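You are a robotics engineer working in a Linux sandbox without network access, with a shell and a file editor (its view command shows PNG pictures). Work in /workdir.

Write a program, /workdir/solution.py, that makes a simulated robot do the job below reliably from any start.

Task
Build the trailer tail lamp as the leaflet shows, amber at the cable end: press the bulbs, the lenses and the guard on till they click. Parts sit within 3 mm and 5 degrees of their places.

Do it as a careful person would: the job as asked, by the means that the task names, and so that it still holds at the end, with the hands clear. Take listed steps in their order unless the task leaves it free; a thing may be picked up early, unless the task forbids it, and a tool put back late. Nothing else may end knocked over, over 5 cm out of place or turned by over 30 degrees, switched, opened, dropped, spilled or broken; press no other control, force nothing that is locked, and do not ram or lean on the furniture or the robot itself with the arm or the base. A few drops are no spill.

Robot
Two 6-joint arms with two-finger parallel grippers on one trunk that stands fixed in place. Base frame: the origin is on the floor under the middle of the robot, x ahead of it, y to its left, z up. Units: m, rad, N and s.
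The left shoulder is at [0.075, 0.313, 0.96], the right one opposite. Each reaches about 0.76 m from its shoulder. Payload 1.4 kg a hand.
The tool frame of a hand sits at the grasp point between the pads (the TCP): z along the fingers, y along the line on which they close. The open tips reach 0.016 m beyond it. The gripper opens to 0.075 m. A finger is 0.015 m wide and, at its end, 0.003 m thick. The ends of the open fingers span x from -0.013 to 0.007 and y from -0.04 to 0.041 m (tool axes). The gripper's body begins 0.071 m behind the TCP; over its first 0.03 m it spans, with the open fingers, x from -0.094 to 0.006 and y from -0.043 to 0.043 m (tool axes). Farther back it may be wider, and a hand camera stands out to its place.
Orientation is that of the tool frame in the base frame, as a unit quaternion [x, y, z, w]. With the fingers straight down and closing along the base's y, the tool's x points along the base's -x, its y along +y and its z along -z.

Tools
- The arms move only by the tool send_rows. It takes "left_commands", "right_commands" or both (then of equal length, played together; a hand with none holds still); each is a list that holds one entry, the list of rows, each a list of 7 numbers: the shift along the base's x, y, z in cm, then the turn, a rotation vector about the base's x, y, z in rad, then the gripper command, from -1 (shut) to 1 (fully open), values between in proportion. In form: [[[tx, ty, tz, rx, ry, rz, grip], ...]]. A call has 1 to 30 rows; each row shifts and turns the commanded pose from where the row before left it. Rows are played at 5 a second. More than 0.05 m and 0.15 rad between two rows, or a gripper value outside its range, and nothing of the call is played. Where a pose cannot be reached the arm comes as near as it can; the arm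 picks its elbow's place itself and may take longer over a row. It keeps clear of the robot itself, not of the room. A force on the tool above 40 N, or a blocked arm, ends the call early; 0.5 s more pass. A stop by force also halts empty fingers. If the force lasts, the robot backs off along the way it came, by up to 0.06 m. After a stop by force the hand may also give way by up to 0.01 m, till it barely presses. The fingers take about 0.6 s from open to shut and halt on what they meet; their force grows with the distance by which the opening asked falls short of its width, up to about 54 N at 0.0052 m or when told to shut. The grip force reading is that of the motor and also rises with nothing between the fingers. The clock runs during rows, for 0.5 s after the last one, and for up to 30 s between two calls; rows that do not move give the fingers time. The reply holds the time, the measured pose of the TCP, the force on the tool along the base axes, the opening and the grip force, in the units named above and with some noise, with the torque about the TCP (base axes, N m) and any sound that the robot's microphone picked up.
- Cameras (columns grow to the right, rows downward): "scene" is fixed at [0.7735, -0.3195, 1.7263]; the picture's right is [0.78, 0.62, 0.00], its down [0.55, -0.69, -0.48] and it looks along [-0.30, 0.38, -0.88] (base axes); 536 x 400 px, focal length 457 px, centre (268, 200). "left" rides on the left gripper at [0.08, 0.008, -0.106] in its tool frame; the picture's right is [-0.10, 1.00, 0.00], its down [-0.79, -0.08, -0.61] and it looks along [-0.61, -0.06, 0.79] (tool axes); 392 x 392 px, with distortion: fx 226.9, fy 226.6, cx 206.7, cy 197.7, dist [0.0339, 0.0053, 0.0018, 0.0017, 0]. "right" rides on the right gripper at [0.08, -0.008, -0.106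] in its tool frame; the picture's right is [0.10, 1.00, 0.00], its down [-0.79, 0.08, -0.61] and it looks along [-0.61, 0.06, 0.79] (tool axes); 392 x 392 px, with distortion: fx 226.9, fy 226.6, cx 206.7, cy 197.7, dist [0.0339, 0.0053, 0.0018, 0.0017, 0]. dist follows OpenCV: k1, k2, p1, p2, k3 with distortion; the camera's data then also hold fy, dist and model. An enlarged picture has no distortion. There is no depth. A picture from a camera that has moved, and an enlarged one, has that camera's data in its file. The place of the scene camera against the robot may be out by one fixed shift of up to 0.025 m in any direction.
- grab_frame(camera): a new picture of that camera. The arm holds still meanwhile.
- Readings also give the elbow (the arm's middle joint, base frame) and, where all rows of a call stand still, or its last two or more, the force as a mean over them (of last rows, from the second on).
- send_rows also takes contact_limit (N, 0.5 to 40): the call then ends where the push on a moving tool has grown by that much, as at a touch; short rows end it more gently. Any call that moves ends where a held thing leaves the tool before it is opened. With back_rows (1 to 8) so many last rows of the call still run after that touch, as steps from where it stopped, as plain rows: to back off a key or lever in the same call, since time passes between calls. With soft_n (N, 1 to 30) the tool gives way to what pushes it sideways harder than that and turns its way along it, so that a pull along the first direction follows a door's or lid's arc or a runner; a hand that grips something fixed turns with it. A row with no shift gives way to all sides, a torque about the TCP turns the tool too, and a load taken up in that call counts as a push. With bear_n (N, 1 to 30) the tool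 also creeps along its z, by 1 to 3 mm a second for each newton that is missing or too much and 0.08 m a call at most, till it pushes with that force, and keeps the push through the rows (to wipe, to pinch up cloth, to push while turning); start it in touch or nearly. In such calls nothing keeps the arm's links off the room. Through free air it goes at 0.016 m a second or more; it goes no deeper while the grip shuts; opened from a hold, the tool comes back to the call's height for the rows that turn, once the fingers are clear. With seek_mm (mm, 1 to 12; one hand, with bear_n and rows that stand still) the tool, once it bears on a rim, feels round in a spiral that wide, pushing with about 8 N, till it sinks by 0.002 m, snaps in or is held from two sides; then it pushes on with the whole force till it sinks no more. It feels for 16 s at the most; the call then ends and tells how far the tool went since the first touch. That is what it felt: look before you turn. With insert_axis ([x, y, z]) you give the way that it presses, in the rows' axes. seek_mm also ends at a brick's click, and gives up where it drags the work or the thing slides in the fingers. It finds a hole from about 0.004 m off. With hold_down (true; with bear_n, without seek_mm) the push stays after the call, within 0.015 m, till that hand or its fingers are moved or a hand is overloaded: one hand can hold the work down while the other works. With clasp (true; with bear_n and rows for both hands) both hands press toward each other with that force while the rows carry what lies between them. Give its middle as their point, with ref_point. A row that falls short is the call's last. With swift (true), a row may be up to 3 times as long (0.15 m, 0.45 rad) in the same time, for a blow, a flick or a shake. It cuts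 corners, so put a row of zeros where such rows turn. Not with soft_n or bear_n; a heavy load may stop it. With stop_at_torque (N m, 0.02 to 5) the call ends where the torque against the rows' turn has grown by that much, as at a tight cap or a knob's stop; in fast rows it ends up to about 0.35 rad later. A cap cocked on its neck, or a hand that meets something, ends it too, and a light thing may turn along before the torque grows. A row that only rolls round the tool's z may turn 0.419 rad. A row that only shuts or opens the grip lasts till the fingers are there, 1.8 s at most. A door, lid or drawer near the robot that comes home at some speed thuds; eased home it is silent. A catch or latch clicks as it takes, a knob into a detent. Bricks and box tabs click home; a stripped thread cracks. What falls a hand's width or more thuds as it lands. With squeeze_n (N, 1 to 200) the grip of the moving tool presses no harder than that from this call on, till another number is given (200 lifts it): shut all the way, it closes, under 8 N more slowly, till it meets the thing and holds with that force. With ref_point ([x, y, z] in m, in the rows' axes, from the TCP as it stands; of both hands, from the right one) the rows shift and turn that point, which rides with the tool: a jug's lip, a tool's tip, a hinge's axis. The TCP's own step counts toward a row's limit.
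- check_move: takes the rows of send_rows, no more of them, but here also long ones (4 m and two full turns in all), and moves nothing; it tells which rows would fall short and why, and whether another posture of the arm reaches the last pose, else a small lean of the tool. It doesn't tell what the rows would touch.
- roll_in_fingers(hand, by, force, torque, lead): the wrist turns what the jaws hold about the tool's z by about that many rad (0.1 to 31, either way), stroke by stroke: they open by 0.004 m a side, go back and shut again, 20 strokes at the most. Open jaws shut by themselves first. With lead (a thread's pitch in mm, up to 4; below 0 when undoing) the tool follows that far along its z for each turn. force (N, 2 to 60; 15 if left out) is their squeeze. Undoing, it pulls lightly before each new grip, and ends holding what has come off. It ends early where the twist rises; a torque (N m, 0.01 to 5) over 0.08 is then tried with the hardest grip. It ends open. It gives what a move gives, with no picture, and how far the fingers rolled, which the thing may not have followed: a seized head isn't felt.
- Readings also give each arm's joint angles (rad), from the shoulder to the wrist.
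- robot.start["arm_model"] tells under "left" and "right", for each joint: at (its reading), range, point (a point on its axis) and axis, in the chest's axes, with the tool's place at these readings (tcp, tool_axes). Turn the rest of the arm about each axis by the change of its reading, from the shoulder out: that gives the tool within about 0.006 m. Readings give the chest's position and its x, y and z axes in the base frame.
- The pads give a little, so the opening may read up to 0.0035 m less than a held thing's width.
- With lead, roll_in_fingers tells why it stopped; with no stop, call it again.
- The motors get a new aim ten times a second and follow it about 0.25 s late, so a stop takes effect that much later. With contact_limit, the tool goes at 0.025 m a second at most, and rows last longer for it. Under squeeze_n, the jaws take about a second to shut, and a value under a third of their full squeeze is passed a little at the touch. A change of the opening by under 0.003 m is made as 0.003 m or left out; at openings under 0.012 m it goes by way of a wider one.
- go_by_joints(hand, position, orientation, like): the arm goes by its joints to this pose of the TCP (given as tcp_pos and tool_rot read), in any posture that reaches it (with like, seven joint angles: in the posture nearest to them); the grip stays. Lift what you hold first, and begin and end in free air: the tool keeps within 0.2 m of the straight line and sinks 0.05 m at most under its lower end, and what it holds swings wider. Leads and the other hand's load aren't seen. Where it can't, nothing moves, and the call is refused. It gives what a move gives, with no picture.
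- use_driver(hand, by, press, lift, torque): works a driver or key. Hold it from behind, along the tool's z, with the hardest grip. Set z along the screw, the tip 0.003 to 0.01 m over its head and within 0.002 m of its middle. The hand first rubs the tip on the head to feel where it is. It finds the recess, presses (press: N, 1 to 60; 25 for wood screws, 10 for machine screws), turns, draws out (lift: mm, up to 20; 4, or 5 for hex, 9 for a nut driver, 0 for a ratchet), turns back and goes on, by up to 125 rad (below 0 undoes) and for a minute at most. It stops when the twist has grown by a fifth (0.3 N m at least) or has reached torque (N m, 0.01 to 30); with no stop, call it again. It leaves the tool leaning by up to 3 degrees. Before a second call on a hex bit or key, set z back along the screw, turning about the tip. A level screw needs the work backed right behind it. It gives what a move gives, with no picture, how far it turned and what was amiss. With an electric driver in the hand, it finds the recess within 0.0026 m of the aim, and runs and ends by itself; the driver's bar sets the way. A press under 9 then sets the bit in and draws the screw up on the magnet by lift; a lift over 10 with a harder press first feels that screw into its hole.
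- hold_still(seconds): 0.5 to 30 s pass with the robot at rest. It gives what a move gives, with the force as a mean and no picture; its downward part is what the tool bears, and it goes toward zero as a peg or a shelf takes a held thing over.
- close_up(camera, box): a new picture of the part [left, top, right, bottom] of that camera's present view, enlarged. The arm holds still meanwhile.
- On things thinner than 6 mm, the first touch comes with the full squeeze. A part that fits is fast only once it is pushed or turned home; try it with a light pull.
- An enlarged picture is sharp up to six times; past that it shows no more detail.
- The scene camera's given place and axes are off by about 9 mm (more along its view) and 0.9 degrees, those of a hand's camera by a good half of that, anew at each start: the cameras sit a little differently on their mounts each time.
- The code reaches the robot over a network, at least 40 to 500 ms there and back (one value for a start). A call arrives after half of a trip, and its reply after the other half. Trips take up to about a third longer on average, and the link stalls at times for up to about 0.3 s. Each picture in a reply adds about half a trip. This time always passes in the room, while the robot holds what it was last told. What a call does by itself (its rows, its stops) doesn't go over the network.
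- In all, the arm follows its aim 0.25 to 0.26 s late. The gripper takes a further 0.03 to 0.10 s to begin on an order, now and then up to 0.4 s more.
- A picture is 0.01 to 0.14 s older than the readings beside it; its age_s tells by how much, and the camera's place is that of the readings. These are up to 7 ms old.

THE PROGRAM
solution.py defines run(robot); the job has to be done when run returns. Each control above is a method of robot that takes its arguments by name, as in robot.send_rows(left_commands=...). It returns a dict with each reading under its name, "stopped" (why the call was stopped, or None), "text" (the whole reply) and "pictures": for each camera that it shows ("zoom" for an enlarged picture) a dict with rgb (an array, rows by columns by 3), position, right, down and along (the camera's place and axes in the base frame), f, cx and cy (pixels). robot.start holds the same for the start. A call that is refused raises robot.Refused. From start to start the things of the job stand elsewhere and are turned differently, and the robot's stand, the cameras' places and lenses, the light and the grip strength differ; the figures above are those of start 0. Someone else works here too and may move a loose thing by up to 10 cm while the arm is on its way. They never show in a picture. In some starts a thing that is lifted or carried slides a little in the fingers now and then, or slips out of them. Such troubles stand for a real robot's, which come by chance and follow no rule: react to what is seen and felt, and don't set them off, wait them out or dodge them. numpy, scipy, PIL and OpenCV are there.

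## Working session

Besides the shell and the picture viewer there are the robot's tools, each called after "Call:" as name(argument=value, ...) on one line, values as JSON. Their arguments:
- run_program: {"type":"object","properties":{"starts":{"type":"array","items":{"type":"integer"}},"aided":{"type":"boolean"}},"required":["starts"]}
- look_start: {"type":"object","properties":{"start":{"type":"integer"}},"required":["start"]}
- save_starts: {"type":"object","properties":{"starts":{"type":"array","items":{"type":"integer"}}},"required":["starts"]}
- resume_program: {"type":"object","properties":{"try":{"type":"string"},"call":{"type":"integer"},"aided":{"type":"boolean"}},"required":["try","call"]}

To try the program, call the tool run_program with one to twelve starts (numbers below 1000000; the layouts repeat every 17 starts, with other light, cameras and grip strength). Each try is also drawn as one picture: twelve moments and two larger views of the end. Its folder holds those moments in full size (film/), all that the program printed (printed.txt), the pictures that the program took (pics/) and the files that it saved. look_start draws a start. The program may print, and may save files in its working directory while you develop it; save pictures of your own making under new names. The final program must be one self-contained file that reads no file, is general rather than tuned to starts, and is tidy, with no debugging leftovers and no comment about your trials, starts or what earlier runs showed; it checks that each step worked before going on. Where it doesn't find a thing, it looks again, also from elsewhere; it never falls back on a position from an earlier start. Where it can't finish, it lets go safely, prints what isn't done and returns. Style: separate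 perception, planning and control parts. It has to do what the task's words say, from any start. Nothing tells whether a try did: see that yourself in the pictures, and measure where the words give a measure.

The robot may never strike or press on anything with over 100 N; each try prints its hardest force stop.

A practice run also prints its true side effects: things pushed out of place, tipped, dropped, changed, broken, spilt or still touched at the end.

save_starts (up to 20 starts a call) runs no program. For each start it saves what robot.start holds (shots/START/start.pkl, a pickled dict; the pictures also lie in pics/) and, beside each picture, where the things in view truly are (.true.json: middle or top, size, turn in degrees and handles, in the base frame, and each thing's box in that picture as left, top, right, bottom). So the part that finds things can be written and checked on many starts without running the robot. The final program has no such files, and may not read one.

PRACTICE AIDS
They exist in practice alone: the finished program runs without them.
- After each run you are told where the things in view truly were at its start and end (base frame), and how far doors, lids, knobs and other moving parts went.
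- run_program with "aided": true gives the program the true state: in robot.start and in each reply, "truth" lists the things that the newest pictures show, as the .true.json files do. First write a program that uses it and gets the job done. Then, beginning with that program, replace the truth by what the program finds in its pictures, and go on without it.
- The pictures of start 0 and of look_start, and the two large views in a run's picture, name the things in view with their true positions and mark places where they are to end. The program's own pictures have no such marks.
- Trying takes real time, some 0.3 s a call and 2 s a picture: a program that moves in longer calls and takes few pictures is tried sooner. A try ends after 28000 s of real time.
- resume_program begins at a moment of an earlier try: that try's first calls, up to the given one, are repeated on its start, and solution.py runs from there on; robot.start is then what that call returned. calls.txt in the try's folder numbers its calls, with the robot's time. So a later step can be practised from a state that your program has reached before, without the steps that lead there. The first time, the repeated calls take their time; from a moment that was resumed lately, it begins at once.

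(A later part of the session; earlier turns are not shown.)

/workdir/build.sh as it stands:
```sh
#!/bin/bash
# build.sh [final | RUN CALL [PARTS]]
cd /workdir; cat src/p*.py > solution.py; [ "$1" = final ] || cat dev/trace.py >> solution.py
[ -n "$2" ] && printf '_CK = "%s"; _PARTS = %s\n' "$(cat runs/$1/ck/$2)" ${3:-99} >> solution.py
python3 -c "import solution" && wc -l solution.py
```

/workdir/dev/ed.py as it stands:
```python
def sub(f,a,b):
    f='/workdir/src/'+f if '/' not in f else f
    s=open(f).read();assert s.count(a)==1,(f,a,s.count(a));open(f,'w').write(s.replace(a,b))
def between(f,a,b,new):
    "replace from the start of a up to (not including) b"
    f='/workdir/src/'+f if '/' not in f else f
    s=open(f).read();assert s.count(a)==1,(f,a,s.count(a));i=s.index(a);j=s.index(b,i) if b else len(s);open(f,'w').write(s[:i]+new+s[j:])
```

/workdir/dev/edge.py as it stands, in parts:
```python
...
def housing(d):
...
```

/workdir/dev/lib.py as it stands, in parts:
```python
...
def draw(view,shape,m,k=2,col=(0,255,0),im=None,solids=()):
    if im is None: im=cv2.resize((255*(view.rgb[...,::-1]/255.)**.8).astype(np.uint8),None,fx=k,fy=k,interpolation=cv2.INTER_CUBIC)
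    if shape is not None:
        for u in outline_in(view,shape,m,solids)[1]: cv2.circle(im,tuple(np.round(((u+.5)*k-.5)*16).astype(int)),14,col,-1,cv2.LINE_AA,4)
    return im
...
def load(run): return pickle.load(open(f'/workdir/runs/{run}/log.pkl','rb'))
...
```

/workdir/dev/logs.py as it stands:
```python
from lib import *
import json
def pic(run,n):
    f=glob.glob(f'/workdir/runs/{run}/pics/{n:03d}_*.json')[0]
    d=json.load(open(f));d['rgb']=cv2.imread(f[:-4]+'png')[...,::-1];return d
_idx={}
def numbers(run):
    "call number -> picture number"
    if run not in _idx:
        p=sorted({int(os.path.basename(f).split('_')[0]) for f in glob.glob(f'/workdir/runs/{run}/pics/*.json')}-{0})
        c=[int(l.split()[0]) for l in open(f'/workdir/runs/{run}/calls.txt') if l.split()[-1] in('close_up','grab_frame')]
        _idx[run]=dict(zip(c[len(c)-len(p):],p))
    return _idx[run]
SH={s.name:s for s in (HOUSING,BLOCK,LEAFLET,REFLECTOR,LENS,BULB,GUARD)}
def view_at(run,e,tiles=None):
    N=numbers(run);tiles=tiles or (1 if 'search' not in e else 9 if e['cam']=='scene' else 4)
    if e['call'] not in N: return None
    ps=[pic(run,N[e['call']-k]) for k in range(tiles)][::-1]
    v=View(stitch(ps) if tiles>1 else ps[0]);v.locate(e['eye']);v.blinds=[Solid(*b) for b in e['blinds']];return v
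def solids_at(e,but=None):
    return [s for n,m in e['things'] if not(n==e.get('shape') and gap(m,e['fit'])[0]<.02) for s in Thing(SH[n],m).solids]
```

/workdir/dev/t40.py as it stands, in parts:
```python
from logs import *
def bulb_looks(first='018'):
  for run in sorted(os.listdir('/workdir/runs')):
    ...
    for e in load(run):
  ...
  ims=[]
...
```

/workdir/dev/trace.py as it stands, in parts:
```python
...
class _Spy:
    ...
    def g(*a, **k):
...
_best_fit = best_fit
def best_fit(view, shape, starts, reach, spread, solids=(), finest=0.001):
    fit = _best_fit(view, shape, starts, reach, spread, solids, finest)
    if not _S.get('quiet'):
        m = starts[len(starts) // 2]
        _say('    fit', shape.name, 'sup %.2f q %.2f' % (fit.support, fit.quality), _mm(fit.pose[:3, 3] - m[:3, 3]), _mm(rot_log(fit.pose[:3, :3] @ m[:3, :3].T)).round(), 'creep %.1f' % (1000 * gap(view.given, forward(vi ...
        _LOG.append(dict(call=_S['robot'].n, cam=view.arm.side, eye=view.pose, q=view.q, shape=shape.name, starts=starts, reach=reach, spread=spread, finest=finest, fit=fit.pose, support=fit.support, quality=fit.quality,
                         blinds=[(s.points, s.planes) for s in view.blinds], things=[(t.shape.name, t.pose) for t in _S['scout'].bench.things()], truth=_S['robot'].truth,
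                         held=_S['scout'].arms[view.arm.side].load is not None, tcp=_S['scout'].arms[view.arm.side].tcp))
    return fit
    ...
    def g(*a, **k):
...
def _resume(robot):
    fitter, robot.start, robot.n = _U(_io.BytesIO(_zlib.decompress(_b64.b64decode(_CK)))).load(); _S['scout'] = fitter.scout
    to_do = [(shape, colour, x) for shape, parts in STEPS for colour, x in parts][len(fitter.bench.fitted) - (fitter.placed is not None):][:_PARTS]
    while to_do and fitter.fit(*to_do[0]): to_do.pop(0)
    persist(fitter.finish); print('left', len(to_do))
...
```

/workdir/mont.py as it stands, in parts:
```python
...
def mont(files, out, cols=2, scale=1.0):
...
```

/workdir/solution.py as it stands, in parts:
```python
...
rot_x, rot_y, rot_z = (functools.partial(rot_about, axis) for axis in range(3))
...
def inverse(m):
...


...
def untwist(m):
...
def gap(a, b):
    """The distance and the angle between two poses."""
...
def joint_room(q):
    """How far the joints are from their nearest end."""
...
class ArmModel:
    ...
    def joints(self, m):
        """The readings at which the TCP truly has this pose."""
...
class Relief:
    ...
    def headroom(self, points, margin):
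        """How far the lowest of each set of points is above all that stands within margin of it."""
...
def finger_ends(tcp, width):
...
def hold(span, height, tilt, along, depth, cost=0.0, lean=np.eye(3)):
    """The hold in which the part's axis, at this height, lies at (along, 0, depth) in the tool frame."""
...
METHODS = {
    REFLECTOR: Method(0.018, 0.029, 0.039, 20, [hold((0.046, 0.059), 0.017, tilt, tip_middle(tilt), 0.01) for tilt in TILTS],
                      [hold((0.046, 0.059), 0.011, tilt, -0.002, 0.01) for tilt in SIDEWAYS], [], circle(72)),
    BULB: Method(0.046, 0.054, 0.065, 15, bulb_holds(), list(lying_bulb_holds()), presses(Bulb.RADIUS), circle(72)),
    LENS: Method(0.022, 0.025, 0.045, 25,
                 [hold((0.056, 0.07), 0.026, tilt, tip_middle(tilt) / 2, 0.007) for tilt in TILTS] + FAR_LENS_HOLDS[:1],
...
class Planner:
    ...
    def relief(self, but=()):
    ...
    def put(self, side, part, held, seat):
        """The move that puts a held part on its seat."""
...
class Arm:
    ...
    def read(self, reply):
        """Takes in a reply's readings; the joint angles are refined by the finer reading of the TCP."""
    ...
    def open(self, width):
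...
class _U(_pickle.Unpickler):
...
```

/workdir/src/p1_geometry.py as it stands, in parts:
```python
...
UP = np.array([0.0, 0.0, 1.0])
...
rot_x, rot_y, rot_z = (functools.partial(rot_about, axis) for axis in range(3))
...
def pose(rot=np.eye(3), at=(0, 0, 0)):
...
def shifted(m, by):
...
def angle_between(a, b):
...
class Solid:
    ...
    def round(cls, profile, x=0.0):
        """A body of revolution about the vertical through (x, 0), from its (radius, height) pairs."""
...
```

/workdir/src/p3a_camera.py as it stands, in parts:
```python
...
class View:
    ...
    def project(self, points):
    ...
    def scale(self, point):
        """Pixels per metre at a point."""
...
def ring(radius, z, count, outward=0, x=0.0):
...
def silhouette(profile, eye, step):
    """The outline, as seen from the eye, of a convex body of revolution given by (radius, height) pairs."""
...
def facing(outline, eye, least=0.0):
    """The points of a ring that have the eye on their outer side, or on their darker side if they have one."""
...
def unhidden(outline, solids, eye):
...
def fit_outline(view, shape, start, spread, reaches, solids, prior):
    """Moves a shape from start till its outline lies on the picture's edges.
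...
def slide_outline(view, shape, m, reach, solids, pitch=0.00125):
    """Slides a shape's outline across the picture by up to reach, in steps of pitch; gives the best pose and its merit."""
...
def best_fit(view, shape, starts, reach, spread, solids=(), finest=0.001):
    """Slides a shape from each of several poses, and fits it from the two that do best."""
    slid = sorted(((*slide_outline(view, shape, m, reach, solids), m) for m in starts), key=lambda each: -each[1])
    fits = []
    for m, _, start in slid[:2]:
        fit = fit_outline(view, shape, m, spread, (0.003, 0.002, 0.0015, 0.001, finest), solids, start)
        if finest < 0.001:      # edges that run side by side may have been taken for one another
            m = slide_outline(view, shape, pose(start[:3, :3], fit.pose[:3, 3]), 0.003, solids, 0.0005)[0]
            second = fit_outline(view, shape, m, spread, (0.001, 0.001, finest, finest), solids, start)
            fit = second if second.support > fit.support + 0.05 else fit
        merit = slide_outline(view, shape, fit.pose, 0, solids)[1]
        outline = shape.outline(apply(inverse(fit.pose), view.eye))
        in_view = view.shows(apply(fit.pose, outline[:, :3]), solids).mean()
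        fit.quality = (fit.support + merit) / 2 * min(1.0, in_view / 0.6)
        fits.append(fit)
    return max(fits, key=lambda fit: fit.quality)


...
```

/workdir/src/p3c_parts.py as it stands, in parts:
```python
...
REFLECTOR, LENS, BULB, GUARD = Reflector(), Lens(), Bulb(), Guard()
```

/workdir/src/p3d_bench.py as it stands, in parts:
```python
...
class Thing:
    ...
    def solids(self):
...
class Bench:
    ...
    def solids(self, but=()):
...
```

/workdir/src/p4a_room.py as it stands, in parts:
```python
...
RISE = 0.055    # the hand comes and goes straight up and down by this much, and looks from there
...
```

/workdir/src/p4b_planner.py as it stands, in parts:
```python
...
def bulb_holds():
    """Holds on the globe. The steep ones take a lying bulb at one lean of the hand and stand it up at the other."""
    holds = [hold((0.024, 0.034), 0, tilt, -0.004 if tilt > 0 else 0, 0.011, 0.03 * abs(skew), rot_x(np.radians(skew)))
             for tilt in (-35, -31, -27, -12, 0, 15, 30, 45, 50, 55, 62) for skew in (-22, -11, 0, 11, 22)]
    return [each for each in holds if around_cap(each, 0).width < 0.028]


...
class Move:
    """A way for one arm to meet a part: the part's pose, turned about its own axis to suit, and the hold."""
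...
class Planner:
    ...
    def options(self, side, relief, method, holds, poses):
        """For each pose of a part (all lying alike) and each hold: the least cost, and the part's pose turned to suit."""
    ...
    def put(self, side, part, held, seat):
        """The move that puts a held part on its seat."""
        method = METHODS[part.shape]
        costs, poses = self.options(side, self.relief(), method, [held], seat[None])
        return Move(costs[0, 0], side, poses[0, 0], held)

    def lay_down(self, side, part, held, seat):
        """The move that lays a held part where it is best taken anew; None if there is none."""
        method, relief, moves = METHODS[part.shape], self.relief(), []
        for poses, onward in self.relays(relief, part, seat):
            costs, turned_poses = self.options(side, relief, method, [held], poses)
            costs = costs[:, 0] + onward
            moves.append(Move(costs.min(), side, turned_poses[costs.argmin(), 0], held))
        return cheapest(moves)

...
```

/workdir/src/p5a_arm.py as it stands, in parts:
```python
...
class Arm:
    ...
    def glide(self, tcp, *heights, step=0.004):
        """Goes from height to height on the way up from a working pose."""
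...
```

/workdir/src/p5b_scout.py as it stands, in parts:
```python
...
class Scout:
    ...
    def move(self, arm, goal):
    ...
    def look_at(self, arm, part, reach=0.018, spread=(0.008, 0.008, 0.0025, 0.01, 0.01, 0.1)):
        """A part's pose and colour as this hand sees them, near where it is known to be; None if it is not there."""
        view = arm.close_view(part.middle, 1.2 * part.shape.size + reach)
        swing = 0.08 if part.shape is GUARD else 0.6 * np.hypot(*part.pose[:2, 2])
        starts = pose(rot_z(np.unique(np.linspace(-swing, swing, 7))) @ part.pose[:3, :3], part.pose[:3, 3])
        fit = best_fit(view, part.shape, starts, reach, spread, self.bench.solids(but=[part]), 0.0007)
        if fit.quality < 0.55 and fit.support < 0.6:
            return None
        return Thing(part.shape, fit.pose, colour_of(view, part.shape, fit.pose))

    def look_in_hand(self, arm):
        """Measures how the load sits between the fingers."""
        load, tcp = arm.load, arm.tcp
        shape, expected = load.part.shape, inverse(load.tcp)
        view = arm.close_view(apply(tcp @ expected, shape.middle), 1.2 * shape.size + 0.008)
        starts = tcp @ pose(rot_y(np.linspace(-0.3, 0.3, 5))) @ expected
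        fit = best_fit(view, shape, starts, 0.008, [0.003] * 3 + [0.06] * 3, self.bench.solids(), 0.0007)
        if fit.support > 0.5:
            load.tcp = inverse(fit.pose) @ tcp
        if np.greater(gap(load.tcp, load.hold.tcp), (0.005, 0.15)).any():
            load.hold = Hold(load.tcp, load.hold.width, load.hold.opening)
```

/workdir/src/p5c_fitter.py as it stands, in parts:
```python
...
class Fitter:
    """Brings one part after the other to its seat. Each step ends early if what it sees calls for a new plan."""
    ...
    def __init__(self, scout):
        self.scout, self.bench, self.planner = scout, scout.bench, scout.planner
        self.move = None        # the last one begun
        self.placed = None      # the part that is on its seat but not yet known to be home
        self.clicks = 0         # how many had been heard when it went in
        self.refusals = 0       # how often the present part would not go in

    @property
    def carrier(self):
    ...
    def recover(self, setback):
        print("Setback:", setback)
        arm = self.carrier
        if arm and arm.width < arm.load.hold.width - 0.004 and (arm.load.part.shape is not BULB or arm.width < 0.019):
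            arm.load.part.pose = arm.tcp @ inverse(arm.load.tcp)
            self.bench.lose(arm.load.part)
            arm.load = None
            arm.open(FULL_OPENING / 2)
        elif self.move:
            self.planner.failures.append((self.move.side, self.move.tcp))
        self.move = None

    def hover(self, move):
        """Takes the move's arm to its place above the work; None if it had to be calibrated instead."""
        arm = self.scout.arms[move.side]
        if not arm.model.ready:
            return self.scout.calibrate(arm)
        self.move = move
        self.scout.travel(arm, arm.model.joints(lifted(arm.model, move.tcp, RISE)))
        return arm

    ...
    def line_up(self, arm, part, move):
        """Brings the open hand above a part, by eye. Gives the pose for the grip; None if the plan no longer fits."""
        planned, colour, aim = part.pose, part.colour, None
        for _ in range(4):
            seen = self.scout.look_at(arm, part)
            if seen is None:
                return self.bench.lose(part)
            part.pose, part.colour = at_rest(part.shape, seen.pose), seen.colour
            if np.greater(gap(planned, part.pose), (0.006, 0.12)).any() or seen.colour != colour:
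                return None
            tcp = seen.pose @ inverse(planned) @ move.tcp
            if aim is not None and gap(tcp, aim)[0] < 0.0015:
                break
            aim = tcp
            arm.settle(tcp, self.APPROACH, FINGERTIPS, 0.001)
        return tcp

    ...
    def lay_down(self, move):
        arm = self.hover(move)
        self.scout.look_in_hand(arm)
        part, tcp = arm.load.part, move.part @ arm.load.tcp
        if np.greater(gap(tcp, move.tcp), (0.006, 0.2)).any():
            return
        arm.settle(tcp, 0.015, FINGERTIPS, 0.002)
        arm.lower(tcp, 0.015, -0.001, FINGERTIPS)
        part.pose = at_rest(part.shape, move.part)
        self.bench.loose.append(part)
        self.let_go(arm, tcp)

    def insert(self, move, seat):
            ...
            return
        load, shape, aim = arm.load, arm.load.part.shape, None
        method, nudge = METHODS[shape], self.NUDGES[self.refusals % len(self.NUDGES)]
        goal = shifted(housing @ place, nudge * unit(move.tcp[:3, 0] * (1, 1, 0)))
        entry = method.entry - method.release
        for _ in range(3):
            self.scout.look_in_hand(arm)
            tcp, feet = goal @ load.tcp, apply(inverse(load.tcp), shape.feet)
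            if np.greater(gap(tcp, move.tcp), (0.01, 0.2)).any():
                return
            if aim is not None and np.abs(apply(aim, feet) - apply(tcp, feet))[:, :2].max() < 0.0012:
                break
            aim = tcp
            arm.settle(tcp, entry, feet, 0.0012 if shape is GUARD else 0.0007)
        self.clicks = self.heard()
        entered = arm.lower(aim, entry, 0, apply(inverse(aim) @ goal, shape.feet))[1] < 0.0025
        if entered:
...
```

View /workdir/v/a.png

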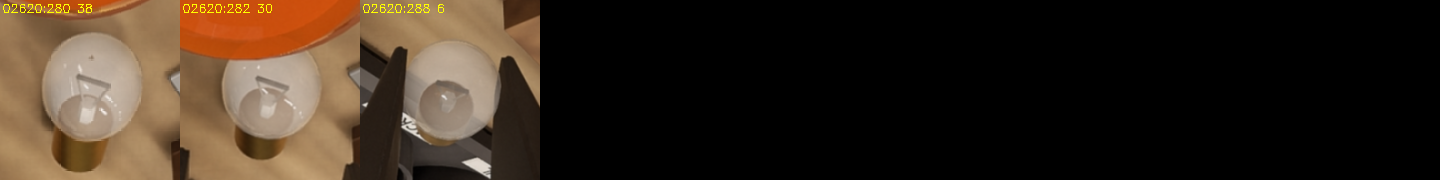

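```bash
cd /workdir/dev; export OMP_NUM_THREADS=1; python3 - <<'E'
from ed import *
between('p3c_parts.py','''        globe, cap = silhouette(self.GLOBE''','''

class Guard''','''        """The cap is also seen through the glass."""
        globe, collar = silhouette(self.GLOBE, eye, 0.001), facing(ring(*self.CAP[-1], 32), eye, 0.3)
        return np.r_[unhidden(globe[globe[:, 2] > self.NECK + 0.001], self.solids[:1], eye),
                     silhouette(self.CAP, eye, 0.0008), unhidden(collar, self.solids[1:], eye)]
''')
E
cd ..; ./build.sh; cd dev; cat > t41.py <<'E'
from t40 import *
ims=[];want=sys.argv[1:]
for run,e,v in bulb_looks():
    held=e['held'];f=best_fit(v,BULB,e['starts'],e['reach'],e['spread'],solids_at(e),e['finest'])
    m=e['starts'][len(e['starts'])//2];a=lambda p:np.degrees(angle_between(p[:3,2],v.eye-p[:3,3]))
    d=lambda p:np.round(np.degrees(np.cross(m[:3,2],p[:3,2])@e['tcp'][:3,:3]))[:2]
    s=f'{run[:3]}{run[-2:]}:{e["call"]}'
    if run<'027' or e['call']<250: print(s,'H'*held,'view %.0f'%a(m),'old %.2f'%e['support'],d(e['fit']),'new %.2f/%.2f'%(f.support,f.quality),d(f.pose),np.round((f.pose[:3,3]-e['fit'][:3,3])*1000,1))
    else: break
    k=1;im=draw(v,BULB,f.pose,k);p=v.project(f.pose[:3,3]);r=int(v.scale(f.pose[:3,3])*.026)
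    im=cv2.resize(cv2.getRectSubPix(im,(2*r,2*r),tuple(map(float,p))),(240,240),interpolation=cv2.INTER_AREA);cv2.putText(im,s,(2,12),0,.4,(0,255,255),1);ims.append(im)
mont(ims[::max(1,round(len(ims)/24))][:24],'/workdir/v/a.png',6,1)
E
python3 t41.py | sed 's/ \+/ /g;s/\. / /g;s/\.\]/]/g'
```

```text
2178 solution.py
02126:207 view 97 old 0.70 [0 0] new 0.75/0.80 [0 0] [-0.4 -0.1 1.7]
02126:209 view 100 old 0.71 [0 0] new 0.78/0.81 [0 0] [-0.4 -0 1.4]
02126:215 H view 105 old 0.73 [1 4] new 0.72/0.76 [-0 0] [ 0.7 0.1 -1.1]
02126:217 H view 110 old 0.72 [-0 -1] new 0.71/0.76 [-1 -6] [ 0.6 0.4 -0.9]
02126:225 view 82 old 0.77 [0 0] new 0.67/0.70 [0 0] [ 0 -0 0.4]
02126:227 view 83 old 0.77 [0 0] new 0.81/0.78 [-1 0] [ 0.6 -0.3 1 ]
02126:232 H view 84 old 0.82 [1 2] new 0.83/0.79 [1 2] [-0 0.1 -0.2]
02126:236 H view 86 old 0.84 [ 0 -1] new 0.85/0.79 [ 0 -1] [-0 0.4 0.1]
02617:143 view 97 old 0.64 [-0 0] new 0.67/0.75 [-0 0] [0.9 1 2.4]
02617:145 view 101 old 0.65 [-0 -0] new 0.66/0.75 [-0 -0] [0.3 0.3 0.6]
02617:151 H view 105 old 0.88 [-1 -1] new 0.93/0.88 [-1 -1] [-0.5 -0.6 -1 ]
02617:154 H view 103 old 0.71 [-0 -0] new 0.75/0.77 [1 1] [-0.2 -0.1 0.3]
02617:163 view 84 old 0.89 [0 0] new 0.84/0.78 [0 0] [ 0 -0.1 1.5]
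02617:165 view 85 old 0.71 [-0 0] new 0.67/0.74 [-1 0] [ 0.2 -0.1 1.8]
02617:170 view 87 old 0.73 [0 0] new 0.69/0.75 [0 0] [-0 -0.2 1.6]
02617:172 view 90 old 0.61 [-0 0] new 0.64/0.72 [-0 1] [-0 -0.1 0.7]
02617:178 H view 92 old 0.86 [0 3] new 0.85/0.83 [-0 5] [ 0.1 0.1 -1.2]
02617:182 H view 96 old 0.90 [-0 -1] new 0.91/0.85 [-0 -1] [-1 -0.2 0 ]
02617:206 view 82 old 1.00 [-2 -1] new 0.89/0.87 [-2 -0] [-0.1 -0 -1.7]
02617:208 view 81 old 0.99 [ 0 -1] new 0.93/0.87 [ 0 -0] [-0.1 0 -1.4]
02617:213 H view 81 old 1.00 [-0 0] new 0.95/0.86 [-0 1] [-0 0 -0.4]
02617:217 H view 82 old 0.84 [-0 -2] new 0.95/0.82 [-0 -0] [ 1.7 -2.1 -0.4]
02617:247 view 121 old 0.90 [-0 -1] new 0.92/0.91 [-0 -1] [-0.2 -0 0.2]
02617:250 view 131 old 0.84 [ 0 -1] new 0.93/0.89 [ 0 -1] [-0.8 -0.1 0.6]
02617:255 H view 140 old 0.85 [-0 -2] new 0.92/0.85 [-0 -2] [ 0.2 -0 -0 ]
02617:257 H view 138 old 0.97 [0 2] new 0.97/0.91 [0 2] [ 0 0.4 -0.2]
02617:266 view 84 old 0.98 [ 0 -0] new 0.92/0.85 [ 0 -0] [ 0 -0 0.3]
02617:269 view 86 old 0.98 [ 0 -0] new 0.94/0.89 [ 0 -0] [ 0 0 -0.3]
02617:274 H view 87 old 0.99 [ 0 -0] new 0.93/0.87 [0 1] [ 0 0 -0.3]
02617:278 H view 87 old 0.95 [ 0 -1] new 0.78/0.81 [-0 10] [ 1.1 -0.4 0.1]
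02617:303 view 61 old 0.96 [-0 0] new 0.93/0.81 [-0 0] [ 0 -0 -0.1]
02617:305 view 57 old 0.97 [-0 0] new 0.95/0.82 [-0 0] [ 0.2 -0 -0.4]
02617:311 H view 52 old 0.99 [ 0 -0] new 0.89/0.74 [ 0 -0] [-0.1 0 0.1]
02617:314 H view 52 old 0.98 [-0 0] new 0.91/0.74 [-0 0] [-0.1 -0.2 -0.4]
02617:324 view 83 old 0.99 [ 1 -0] new 0.93/0.87 [ 0 -0] [-0 -0 0.1]
02617:326 view 86 old 0.98 [ 0 -0] new 0.92/0.87 [-0 -0] [-0 -0 0]
02617:331 H view 87 old 0.99 [0 1] new 0.93/0.88 [0 1] [-0 -0 -0.1]
02617:335 H view 88 old 0.87 [-0 -2] new 0.80/0.83 [ 0 -0] [ 2.7 -1 -0.2]
02617:345 H view 86 old 0.99 [-1 8] new 0.87/0.84 [-1 8] [ 0.2 0 -0.1]
02620:186 view 64 old 0.79 [-0 -0] new 0.73/0.77 [-0 -0] [-0.2 -0.1 0.6]
02620:189 view 59 old 0.73 [-0 -0] new 0.71/0.75 [-0 -0] [ 0.2 0 -0.4]
02620:194 H view 56 old 0.85 [-1 -2] new 0.81/0.72 [-1 -2] [-0.1 -0 0.2]
02620:196 H view 57 old 0.87 [0 1] new 0.85/0.70 [1 1] [-1.3 1.2 2.7]
02620:206 view 83 old 0.95 [1 0] new 0.89/0.85 [1 0] [-0 -0 -0.2]
02620:209 view 83 old 0.79 [0 0] new 0.91/0.85 [0 1] [0.1 0.2 0.5]
02620:214 H view 84 old 0.93 [0 1] new 0.86/0.80 [0 1] [-0 0 -0.3]
02620:218 H view 86 old 0.99 [ 0 -0] new 0.97/0.86 [0 0] [-0.1 0.1 0 ]
02620:241 view 85 old 0.98 [0 0] new 0.92/0.87 [0 0] [0 0.1 0.3]
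02620:244 view 87 old 1.00 [-0 0] new 0.95/0.89 [-0 0] [-0 0 0.1]
02620:249 H view 88 old 0.97 [-1 2] new 0.93/0.86 [-1 1] [-0 -0 -0.1]
02620:252 H view 89 old 0.88 [ 0 -2] new 0.85/0.84 [ 0 -1] [ 0.1 -0.4 -0 ]
02620:280 view 39 old 0.95 [-0 0] new 0.92/0.80 [-0 -0] [-0 -0 0]
02620:282 view 31 old 0.95 [0 0] new 0.90/0.74 [0 0] [ 0 0.1 -0 ]
02620:288 H view 21 old 0.88 [ 1 17] new 0.78/0.72 [ 0 -0] [ 0.4 0.8 -0.2]
02625:157 view 36 old 0.66 [0 0] new 0.68/0.68 [-0 -0] [-1 2.9 4.2]
02625:161 view 43 old 0.81 [ 0 -0] new 0.74/0.62 [-0 0] [-0.5 1.6 1.9]
02625:166 H view 49 old 0.83 [-5 3] new 0.79/0.73 [-5 3] [ 0.2 -0.2 -0.2]
02725:169 H view 53 old 0.84 [-0 -0] new 0.89/0.83 [-0 -1] [-0.2 -0.1 2.6]
02725:189 view 20 old 0.81 [ 0 -1] new 0.73/0.73 [ 1 -1] [-1.3 -0.5 0.8]
02725:196 view 7 old 0.84 [-2 -0] new 0.69/0.75 [-1 -0] [-0.8 -0.3 0.3]
02725:198 view 9 old 0.76 [-1 -0] new 0.60/0.69 [ 1 -1] [ 2.7 1 -0.2]
02725:204 H view 2 old 0.98 [ 0 -0] new 0.89/0.85 [ 2 -4] [-1 -0.4 0.2]
02725:208 H view 2 old 0.85 [-0 -9] new 0.75/0.74 [ 2 -2] [-0.1 0.2 0.7]
02725:214 H view 7 old 0.96 [ 0 -8] new 0.82/0.77 [1 8] [0 0.2 2.4]
02725:217 H view 15 old 0.96 [1 9] new 0.92/0.88 [ 2 15] [ 0.1 0.1 -0.1]
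02725:229 view 20 old 0.76 [ 3 -1] new 0.59/0.67 [9 1] [ 4.3 -0.4 -3.2]
02725:231 view 9 old 0.75 [10 0] new 0.70/0.73 [ 1 -0] [-1 0.2 0.4]
02725:234 view 19 old 0.68 [-1 1] new 0.50/0.62 [9 0] [-0.5 -0.2 0.3]
02725:236 view 10 old 0.78 [10 0] new 0.60/0.68 [ 9 -0] [ 0.6 -0.1 -0.2]
02725:239 view 19 old 0.69 [-19 0] new 0.49/0.61 [0 1] [-0.5 -0.5 -1.2]
02725:242 view 20 old 0.77 [ 1 -1] new 0.56/0.65 [ 0 -0] [ 1.1 0.1 -0.7]
02725:244 view 8 old 0.89 [11 1] new 0.69/0.73 [1 0] [-1 0.4 0.4]
02725:247 view 20 old 0.60 [2 1] new 0.53/0.62 [9 0] [-1.1 0 -0.3]
02725:249 view 9 old 0.81 [9 0] new 0.66/0.71 [ 9 -0] [-0.3 0.1 0.2]
```

View /workdir/v/a.png

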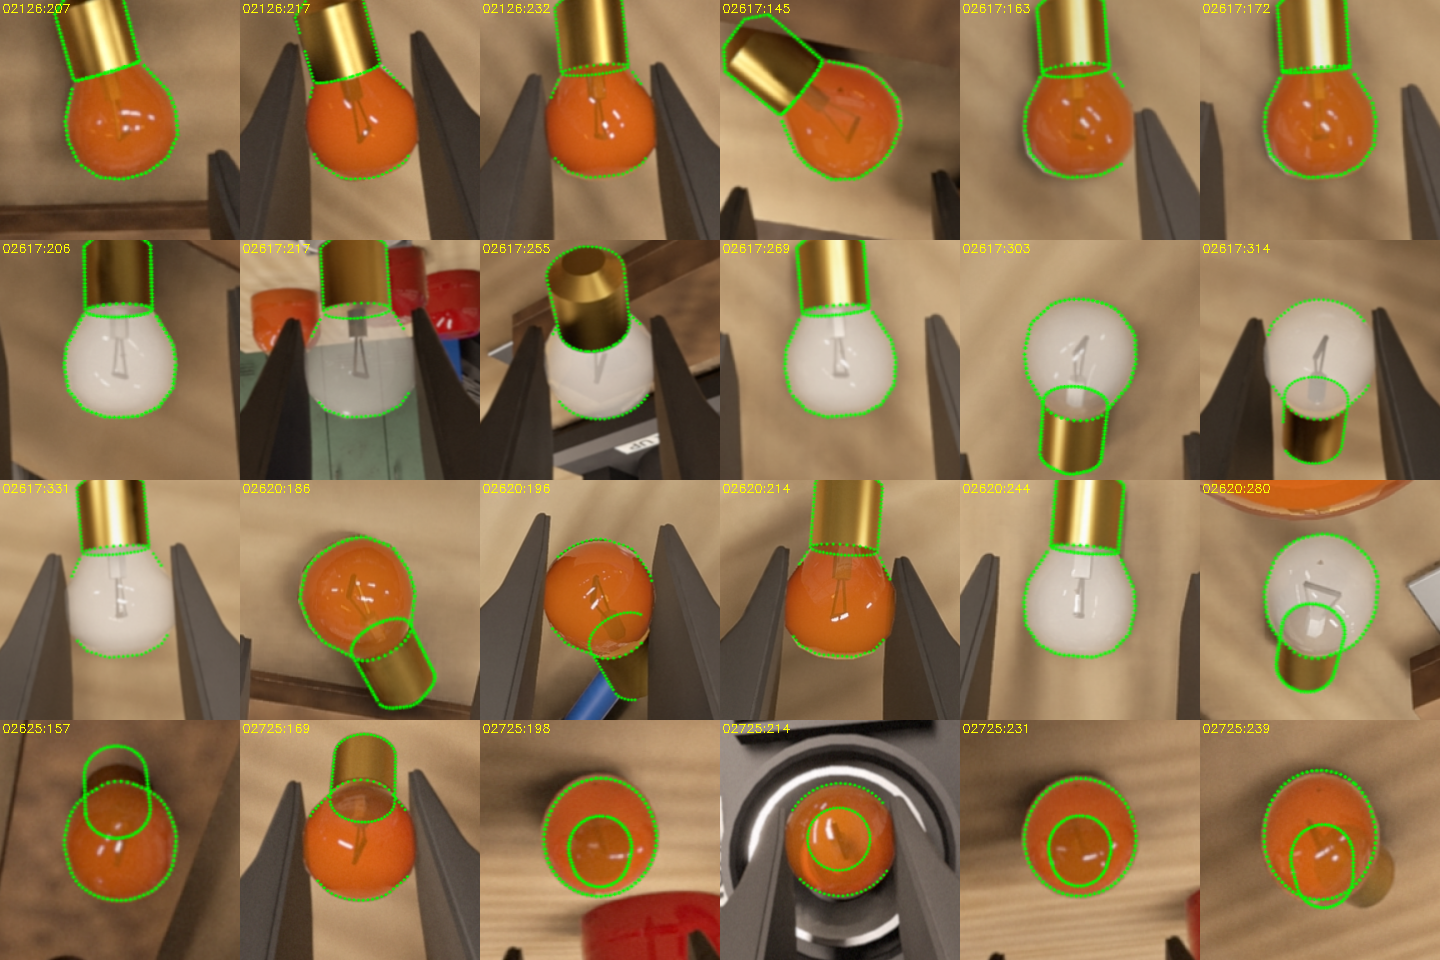

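```bash
cd /workdir/dev; export OMP_NUM_THREADS=1; cat > t42.py <<'E'
from t40 import *
name=sys.argv[1];shape=SH[name]
for run in sys.argv[2:]:
  o=[]
  for e in load(run):
    if e.get('shape')!=name or len(e['starts'])<2 or e['support']<.4 or e['call']>300 and run>'027': continue
    v=view_at(run,e);k=len(e['starts'])//2;m=e['starts'][k];S=solids_at(e)
    f=best_fit(v,shape,[m],e['reach'],e['spread'],S,e['finest']);g=best_fit(v,shape,np.delete(e['starts'],k,0),e['reach'],e['spread'],S,e['finest'])
    d=lambda p:np.degrees(angle_between(m[:3,2],p[:3,2]))
    if g.quality>f.quality-.01 and d(g.pose)>5 or d(f.pose)>4: o.append('%d%s v%.0f %.2f(%.0f) %.2f(%.0f);'%(e['call'],'H'*e['held'],np.degrees(angle_between(m[:3,2],v.eye-m[:3,3])),f.quality,d(f.pose),g.quality,d(g.pose)))
  print(run,*o)
E
python3 t42.py bulb 021_start26 026_start17 026_start20 026_start25 027_start25; python3 t42.py lens 026_start17;  python3 t42.py reflector 026_start{17,20,25,26}; grep -h "in hand" ../runs/02[1-6]*/trace.txt | sed 's/[][]/ /g' | awk '{a=sqrt($4^2+$5^2+$6^2); b=sqrt($7^2+$8^2+$9^2); if (a>3||b>70) print}' | tr -s ' ' | head -30
```

```text
021_start26 217H v110 0.76(1) 0.76(6);
026_start17 278H v87 0.79(1) 0.81(10); 345H v86 0.84(8) 0.88(9);
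026_start20 194H v56 0.68(5) 0.72(5); 249H v88 0.86(2) 0.86(12);
026_start25 166H v49 0.74(6) 0.73(6);
027_start25 204H v2 0.85(4) 0.82(5); 214H v7 0.69(1) 0.77(8); 217H v15 0.77(4) 0.88(16); 229 v20 0.62(3) 0.67(10); 234 v19 0.60(5) 0.66(12); 236 v10 0.66(2) 0.70(9); 239 v19 0.61(1) 0.66(23); 247 v20 0.62(5) 0.67(14); 249 v9 0.69(2) 0.74(15); 252 v19 0.63(1) 0.63(28); 256 v9 0.66(5) 0.66(9); 259 v19 0.62(4) 0.66(14); 269 v9 0.65(2) 0.69(8); 272 v22 0.61(4) 0.65(16); 281 v19 0.64(4) 0.65(15); 287 v9 0.69(0) 0.72(15); 290 v19 0.65(6) 0.63(15); 297 v22 0.60(1) 0.61(15);
026_start17
026_start17
026_start20
026_start25
026_start26
 167 in hand -0.3 -0.2 3.8 -1.6 -0.5 0.6 
 156 in hand 3.3 -0.4 0.4 -11.6 7.7 -2.6 
 160 in hand 3. -0.4 0.9 -12.8 4.3 -2.3 
 186 in hand 2.7 -0.3 2.2 -4.3 11.3 -2.4 
 189 in hand 2.7 -0.4 2.1 -0.6 11.5 -3.7 
 215 in hand 2.1 -0.2 2.2 9.8 -75.8 -9.4 
 217 in hand 2.1 -0.3 2.3 8.5 -57.8 -2.3 
 151 in hand -2.3 1.5 2. 24.2 19.3 -19. 
 154 in hand -1.9 1.5 1.2 -28.2 78.7 -41.6 
 345 in hand 1.3 -0.5 -0.9 -22.7 -107.1 -29.6 
 508 in hand 2.4 0.1 2.2 -9.5 3.9 -7.7 
 511 in hand 2.7 0. 1.9 -30.5 37.4 -16.4 
 194 in hand 1.2 -2.4 0.6 -58.3 93.7 -73.2 
 196 in hand 2.2 -3.2 -0.1 -67.7 84.8 -81.8 
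 218 in hand -1.3 0.3 3.6 9.1 -35. 14.9 
 92 in hand 2.5 -0. 2. -3.3 1.3 -1. 
 96 in hand 1.9 -0. 2.8 -4.9 -3.3 -0.7 
 117 in hand 4.3 -0. -0.5 -1.9 16.1 -3.9 
 120 in hand 4.3 -0. -0.4 -1.5 11. -3.8 
 142 in hand 3.5 -0.2 0.1 -1.1 4.8 -4.5 
 146 in hand 3.4 0. -0. 1.7 14.4 -3.8 
 146 in hand 3.6 -0.1 0.9 -0.7 7.8 -6.9 
 149 in hand 3.6 -0.1 0.9 0.8 8.9 -7.4 
```

```bash
cd /workdir/dev; export OMP_NUM_THREADS=1; cat lib.py; cat > ck.py <<'E'
from logs import *
import solution as S, base64, zlib, io
class _R: n=0; start=None; truth=None; last={'time_s':0}
def ck(run,call):
    S._S['robot']=_R(); S._say=lambda *a:None; S._say0=lambda *a:None
    f,_R.start,_=S._U(io.BytesIO(zlib.decompress(base64.b64decode(open(f'/workdir/runs/{run}/ck/{call}').read())))).load(); S._S['scout']=f.scout; return f
E
python3 - <<'E'
from ck import *
f=ck('026_start25',166);a=f.carrier;L=a.load;M=S.METHODS[S.BULB]
np.set_printoptions(precision=1,suppress=True)
near=min(M.holds,key=lambda h:gap(h.tcp,L.tcp)[1]+gap(h.tcp,L.tcp)[0]*10)
print(untwist(inverse(near.tcp)@L.tcp)*1000, np.degrees(np.arcsin(-near.tcp[2,0])),L.hold.opening,L.hold in M.holds)
goal=f.bench.housing.pose@pose(at=(-.102,0,M.release))
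for h in (near,L.hold):
    print(f.planner.put(a.side,L.part,h,goal).cost)
    tcp=goal@pose(rot_z(M.turns))@h.tcp;rel=f.planner.relief()
    print(np.array([rel.headroom(finger_ends(tcp,np.full(72,h.opening)),m).max() for m in (.002,.004,.006)])*1000, joint_room(a.model.joints(tcp)).max())
E
```

```text
import glob,pickle,sys,os,time
for _f in sorted(glob.glob('/workdir/src/p*.py')): exec(compile(open(_f).read(),_f,'exec'))
np.set_printoptions(precision=4,suppress=True,linewidth=170)
def thing(truth,name): return [t for t in truth if name in t['name']]
def true_housing(truth):
    h=thing(truth,'housing')[0];return on_bench(*h['centre'][:2],np.radians(h['yaw']))@pose(at=[.02,0,0])
def draw(view,shape,m,k=2,col=(0,255,0),im=None,solids=()):
    if im is None: im=cv2.resize((255*(view.rgb[...,::-1]/255.)**.8).astype(np.uint8),None,fx=k,fy=k,interpolation=cv2.INTER_CUBIC)
    if shape is not None:
        for u in outline_in(view,shape,m,solids)[1]: cv2.circle(im,tuple(np.round(((u+.5)*k-.5)*16).astype(int)),14,col,-1,cv2.LINE_AA,4)
    return im
sys.path.insert(0,'/workdir')
from mont import mont
def load(run): return pickle.load(open(f'/workdir/runs/{run}/log.pkl','rb'))
def view_of(e):
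    if e['cam']=='scene': return View(e['pic'])
    M=ArmModel(e['cam'],e['mount']);M.adopt(e['x'])
    return View(e['pic'],M,e['q'],[s.placed(inverse(M.mount)) for s in hand_solids(e['width'],.002)])
def nearest(truth,name,p): return min(thing(truth,name),key=lambda t:np.linalg.norm(np.array(t['centre'])-p))
def lying_bulb(c,az,tilt=np.radians(79)):
    "globe centre pose for a bulb with middle c whose cap points to az"
    R=rot_z(az)@rot_y(-tilt);return pose(R,np.array(c)+R[:,2]*.008)
def top_view(v,m,xs,ys,z,k=2000,gam=.7):
    X,Y=np.meshgrid(np.arange(*xs,1/k),np.arange(*ys,1/k));px=v.project(apply(m,np.stack([X,Y,z+0*X],-1))).astype(np.float32)
    im=cv2.remap(v.rgb[...,::-1].copy(),px[...,0],px[...,1],cv2.INTER_CUBIC);im=(255*(im/255.)**gam).astype(np.uint8)
    for x in np.arange(np.ceil(xs[0]*50),xs[1]*50)/50:
        for y in np.arange(np.ceil(ys[0]*50),ys[1]*50)/50: cv2.circle(im,(int((x-xs[0])*k),int((y-ys[0])*k)),1,(0,255,0) if abs(x)>1e-6 and abs(y)>1e-6 else (0,0,255),-1)
    return im
def survey_data(s):
    f=glob.glob(f'/workdir/runs/01[56]_start{s}/log.pkl')[0];d=pickle.load(open(f,'rb'))
    from layouts import layout
    d['layout']=layout(s%17);return d
[  2.1  -0.6   4.9 -91.8 -51.3  21.9] 14.71811860250326 0.034 False
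0.3816179907530896
[2.6 2.6 2.6] 0.9833027532360563
inf
[-0.9 -0.9 -0.9] 0.9796265370548
```

```bash
cd /workdir/dev; export OMP_NUM_THREADS=1; python3 - <<'E'
from ed import *
between('p3a_camera.py','def best_fit(','        fit = fit_outline(view, shape, m, spread, (0.003','''def best_fit(view, shape, starts, reach, spread, solids=(), finest=0.001, favour=0.0):
    """Slides a shape from each of several poses, and fits it from the two that do best. The middle one is ahead by favour."""
    slid = [(*slide_outline(view, shape, m, reach, solids), m, favour * (k == len(starts) // 2)) for k, m in enumerate(starts)]
    fits = []
    for m, _, start, lead in sorted(slid, key=lambda each: -each[1] - 2 * each[3])[:2]:
''')
sub('p3a_camera.py','''        fits.append(fit)
    return max(fits, key=lambda fit: fit.quality)
''','''        fits.append((fit.quality + lead, fit))
    return max(fits, key=lambda each: each[0])[1]
''')
sub('p5b_scout.py','self.bench.solids(but=[part]), 0.0007)','self.bench.solids(but=[part]), 0.0007, 0.04)')
sub('p5b_scout.py','self.bench.solids(), 0.0007)','self.bench.solids(), 0.0007, 0.1)')
sub('p4b_planner.py','''    holds = [hold((0.024, 0.034), 0, tilt, -0.004 if tilt > 0 else 0, 0.011, 0.03 * abs(skew), rot_x(np.radians(skew)))
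''','''    holds = [hold((0.024, 0.034), 0, tilt, -0.004 if tilt > 0 else 0, 0.011, 0.03 * abs(skew) + 0.4 * (tilt < -20),
                  rot_x(np.radians(skew)))
''')
between('p4b_planner.py','        """The move that puts a held part on its seat."""','    def lay_down','''        """The move that puts a held part on its seat. If need be, the fingers may come to touch what is round it."""
        costs, poses = self.options(side, self.relief(), METHODS[part.shape], [held], shifted(seat, np.outer((0, 0.0035), UP)))
        costs = costs[:, 0] + (0, 1.5)
        return Move(costs.min(), side, pose(poses[costs.argmin(), 0, :3, :3], seat[:3, 3]), held)

''')
sub('p5c_fitter.py','''        self.refusals = 0       # how often the present part would not go in
''','''        self.refusals = 0       # how often the present part would not go in
        self.replans = 0        # how often a plan was given up since the fingers last shut or opened
''')
sub('p5c_fitter.py','''    def hover(self, move):''','''    def strayed(self, planned, found, distance, angle):
        """Whether a pose is too far from its plan. The more plans were given up, the more is put up with."""
        too_far = np.greater(gap(planned, found), np.multiply((distance, angle), max(1, self.replans / 2))).any()
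        self.replans += too_far
        return too_far

    def hover(self, move):''')
sub('p5c_fitter.py','if np.greater(gap(planned, part.pose), (0.006, 0.12)).any() or','if self.strayed(planned, part.pose, 0.006, 0.12) or')
sub('p5c_fitter.py','if np.greater(gap(tcp, move.tcp), (0.006, 0.2)).any():','if self.strayed(move.tcp, tcp, 0.006, 0.2):')
sub('p5c_fitter.py','if np.greater(gap(tcp, move.tcp), (0.01, 0.2)).any():','if self.strayed(move.tcp, tcp, 0.01, 0.2):')
sub('p5c_fitter.py','''        method = METHODS[part.shape]
        sideways, above''','''        method, self.replans = METHODS[part.shape], 0
        sideways, above''')
sub('p5c_fitter.py','''        arm.load = None
        arm.glide(tcp, 0.004, RISE)''','''        arm.load, self.replans = None, 0
        arm.glide(tcp, 0.004, RISE)''')
sub('/workdir/dev/trace.py','''def best_fit(view, shape, starts, reach, spread, solids=(), finest=0.001):
    fit = _best_fit(view, shape, starts, reach, spread, solids, finest)''','''def best_fit(view, shape, starts, reach, spread, solids=(), finest=0.001, favour=0.0):
    fit = _best_fit(view, shape, starts, reach, spread, solids, finest, favour)''')
sub('/workdir/dev/trace.py',"finest=finest, fit=","finest=finest, favour=favour, fit=")
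sub('/workdir/dev/trace.py',"_S['scout'] = fitter.scout\n","_S['scout'] = fitter.scout\n    for k, v in vars(Fitter(fitter.scout)).items(): vars(fitter).setdefault(k, v)\n")
E
cd ..; ./build.sh; ls runs/026_start17/ck | sort -n | tail -12 | xargs; W=150 dev/tr.sh 026_start17 500 530 | grep -v "fit \|miss "; cat dev/t34.py
```

```text
2187 solution.py
907 930 940 950 961 975 992 1001 1016 1043 1070 1084
 506 shut 55.0
 508 in hand [2.4 0.1 2.2 -9.5 3.9 -7.7]
 508 PUT right cost 0.0 tilt 59 az 82 at [512 87 765] w 54
 508 LAY right cost 4.2 tilt 59 az 65 at [319 322 740] w 54
 511 in hand [2.7 0 1.9 -30.5 37.4 -16.4]
 520 FETCH left cost 0.1 tilt 0 az 65 at [319 322 740] w 56
 525 !!! LOST lens [318.8 322.3 740 ]
 530 FETCH left cost 8.1 tilt 44 az 76 at [318 328 786] w 56
"scene mosaics: qualities of true and false candidates"
from logs import *
import collections
R=collections.defaultdict(list)
KEY=dict(leaflet='leaflet',guard='guard',lens='lens',reflector='reflector',bulb='bulb')
def judge(shape,m,truth,T):
    if shape.name not in KEY: return None
    c=[apply(T,t['centre']) for t in thing(truth,shape.name)]
    if shape is LEAFLET: return None
    return min(flat_distance(p,apply(m,shape.middle)) for p in c)<.022
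_bf=best_fit
def best_fit(view,shape,*a,**k):
    f=_bf(view,shape,*a,**k);CAND.append((shape,f));return f
import lib;lib.best_fit=best_fit
for s in map(int,sys.argv[1:]):
    d=survey_data(s);v=View(stitch(d['tiles']));CAND=[];H=true_housing(d['layout'])
    fit=find_housing(v,(.45,0),.55)
    print(s,'housing',['%.2f%s'%(f.quality,'*' if gap(f.pose,H)[1]<.2 and flat_distance(f.pose[:3,3],H[:3,3])<.045 else '') for _,f in sorted(CAND,key=lambda c:-c[1].quality)[:5]])
    B=Bench();B.move_housing(fit.pose);v.locate(B.housing.pose@inverse(fit.pose)@v.pose);CAND=[]
    B.search(v,B.housing.middle,.62,[]);T=B.housing.pose@inverse(H)
    for sh in (LEAFLET,BLOCK,GUARD,LENS,REFLECTOR,BULB):
        c=sorted([f for x,f in CAND if x is sh],key=lambda f:-f.quality);keep=[]
        for f in c:
            if all(flat_distance(f.pose[:3,3],g.pose[:3,3])>.02 for g in keep): keep.append(f)
        print('   ',sh.name[:4],' '.join('%.2f%s'%(f.quality,{True:'*',False:'',None:'?'}[judge(sh,f.pose,d['layout'],T)]) for f in keep[:6 if sh.size<.1 else 2]),end='')
    print()
```

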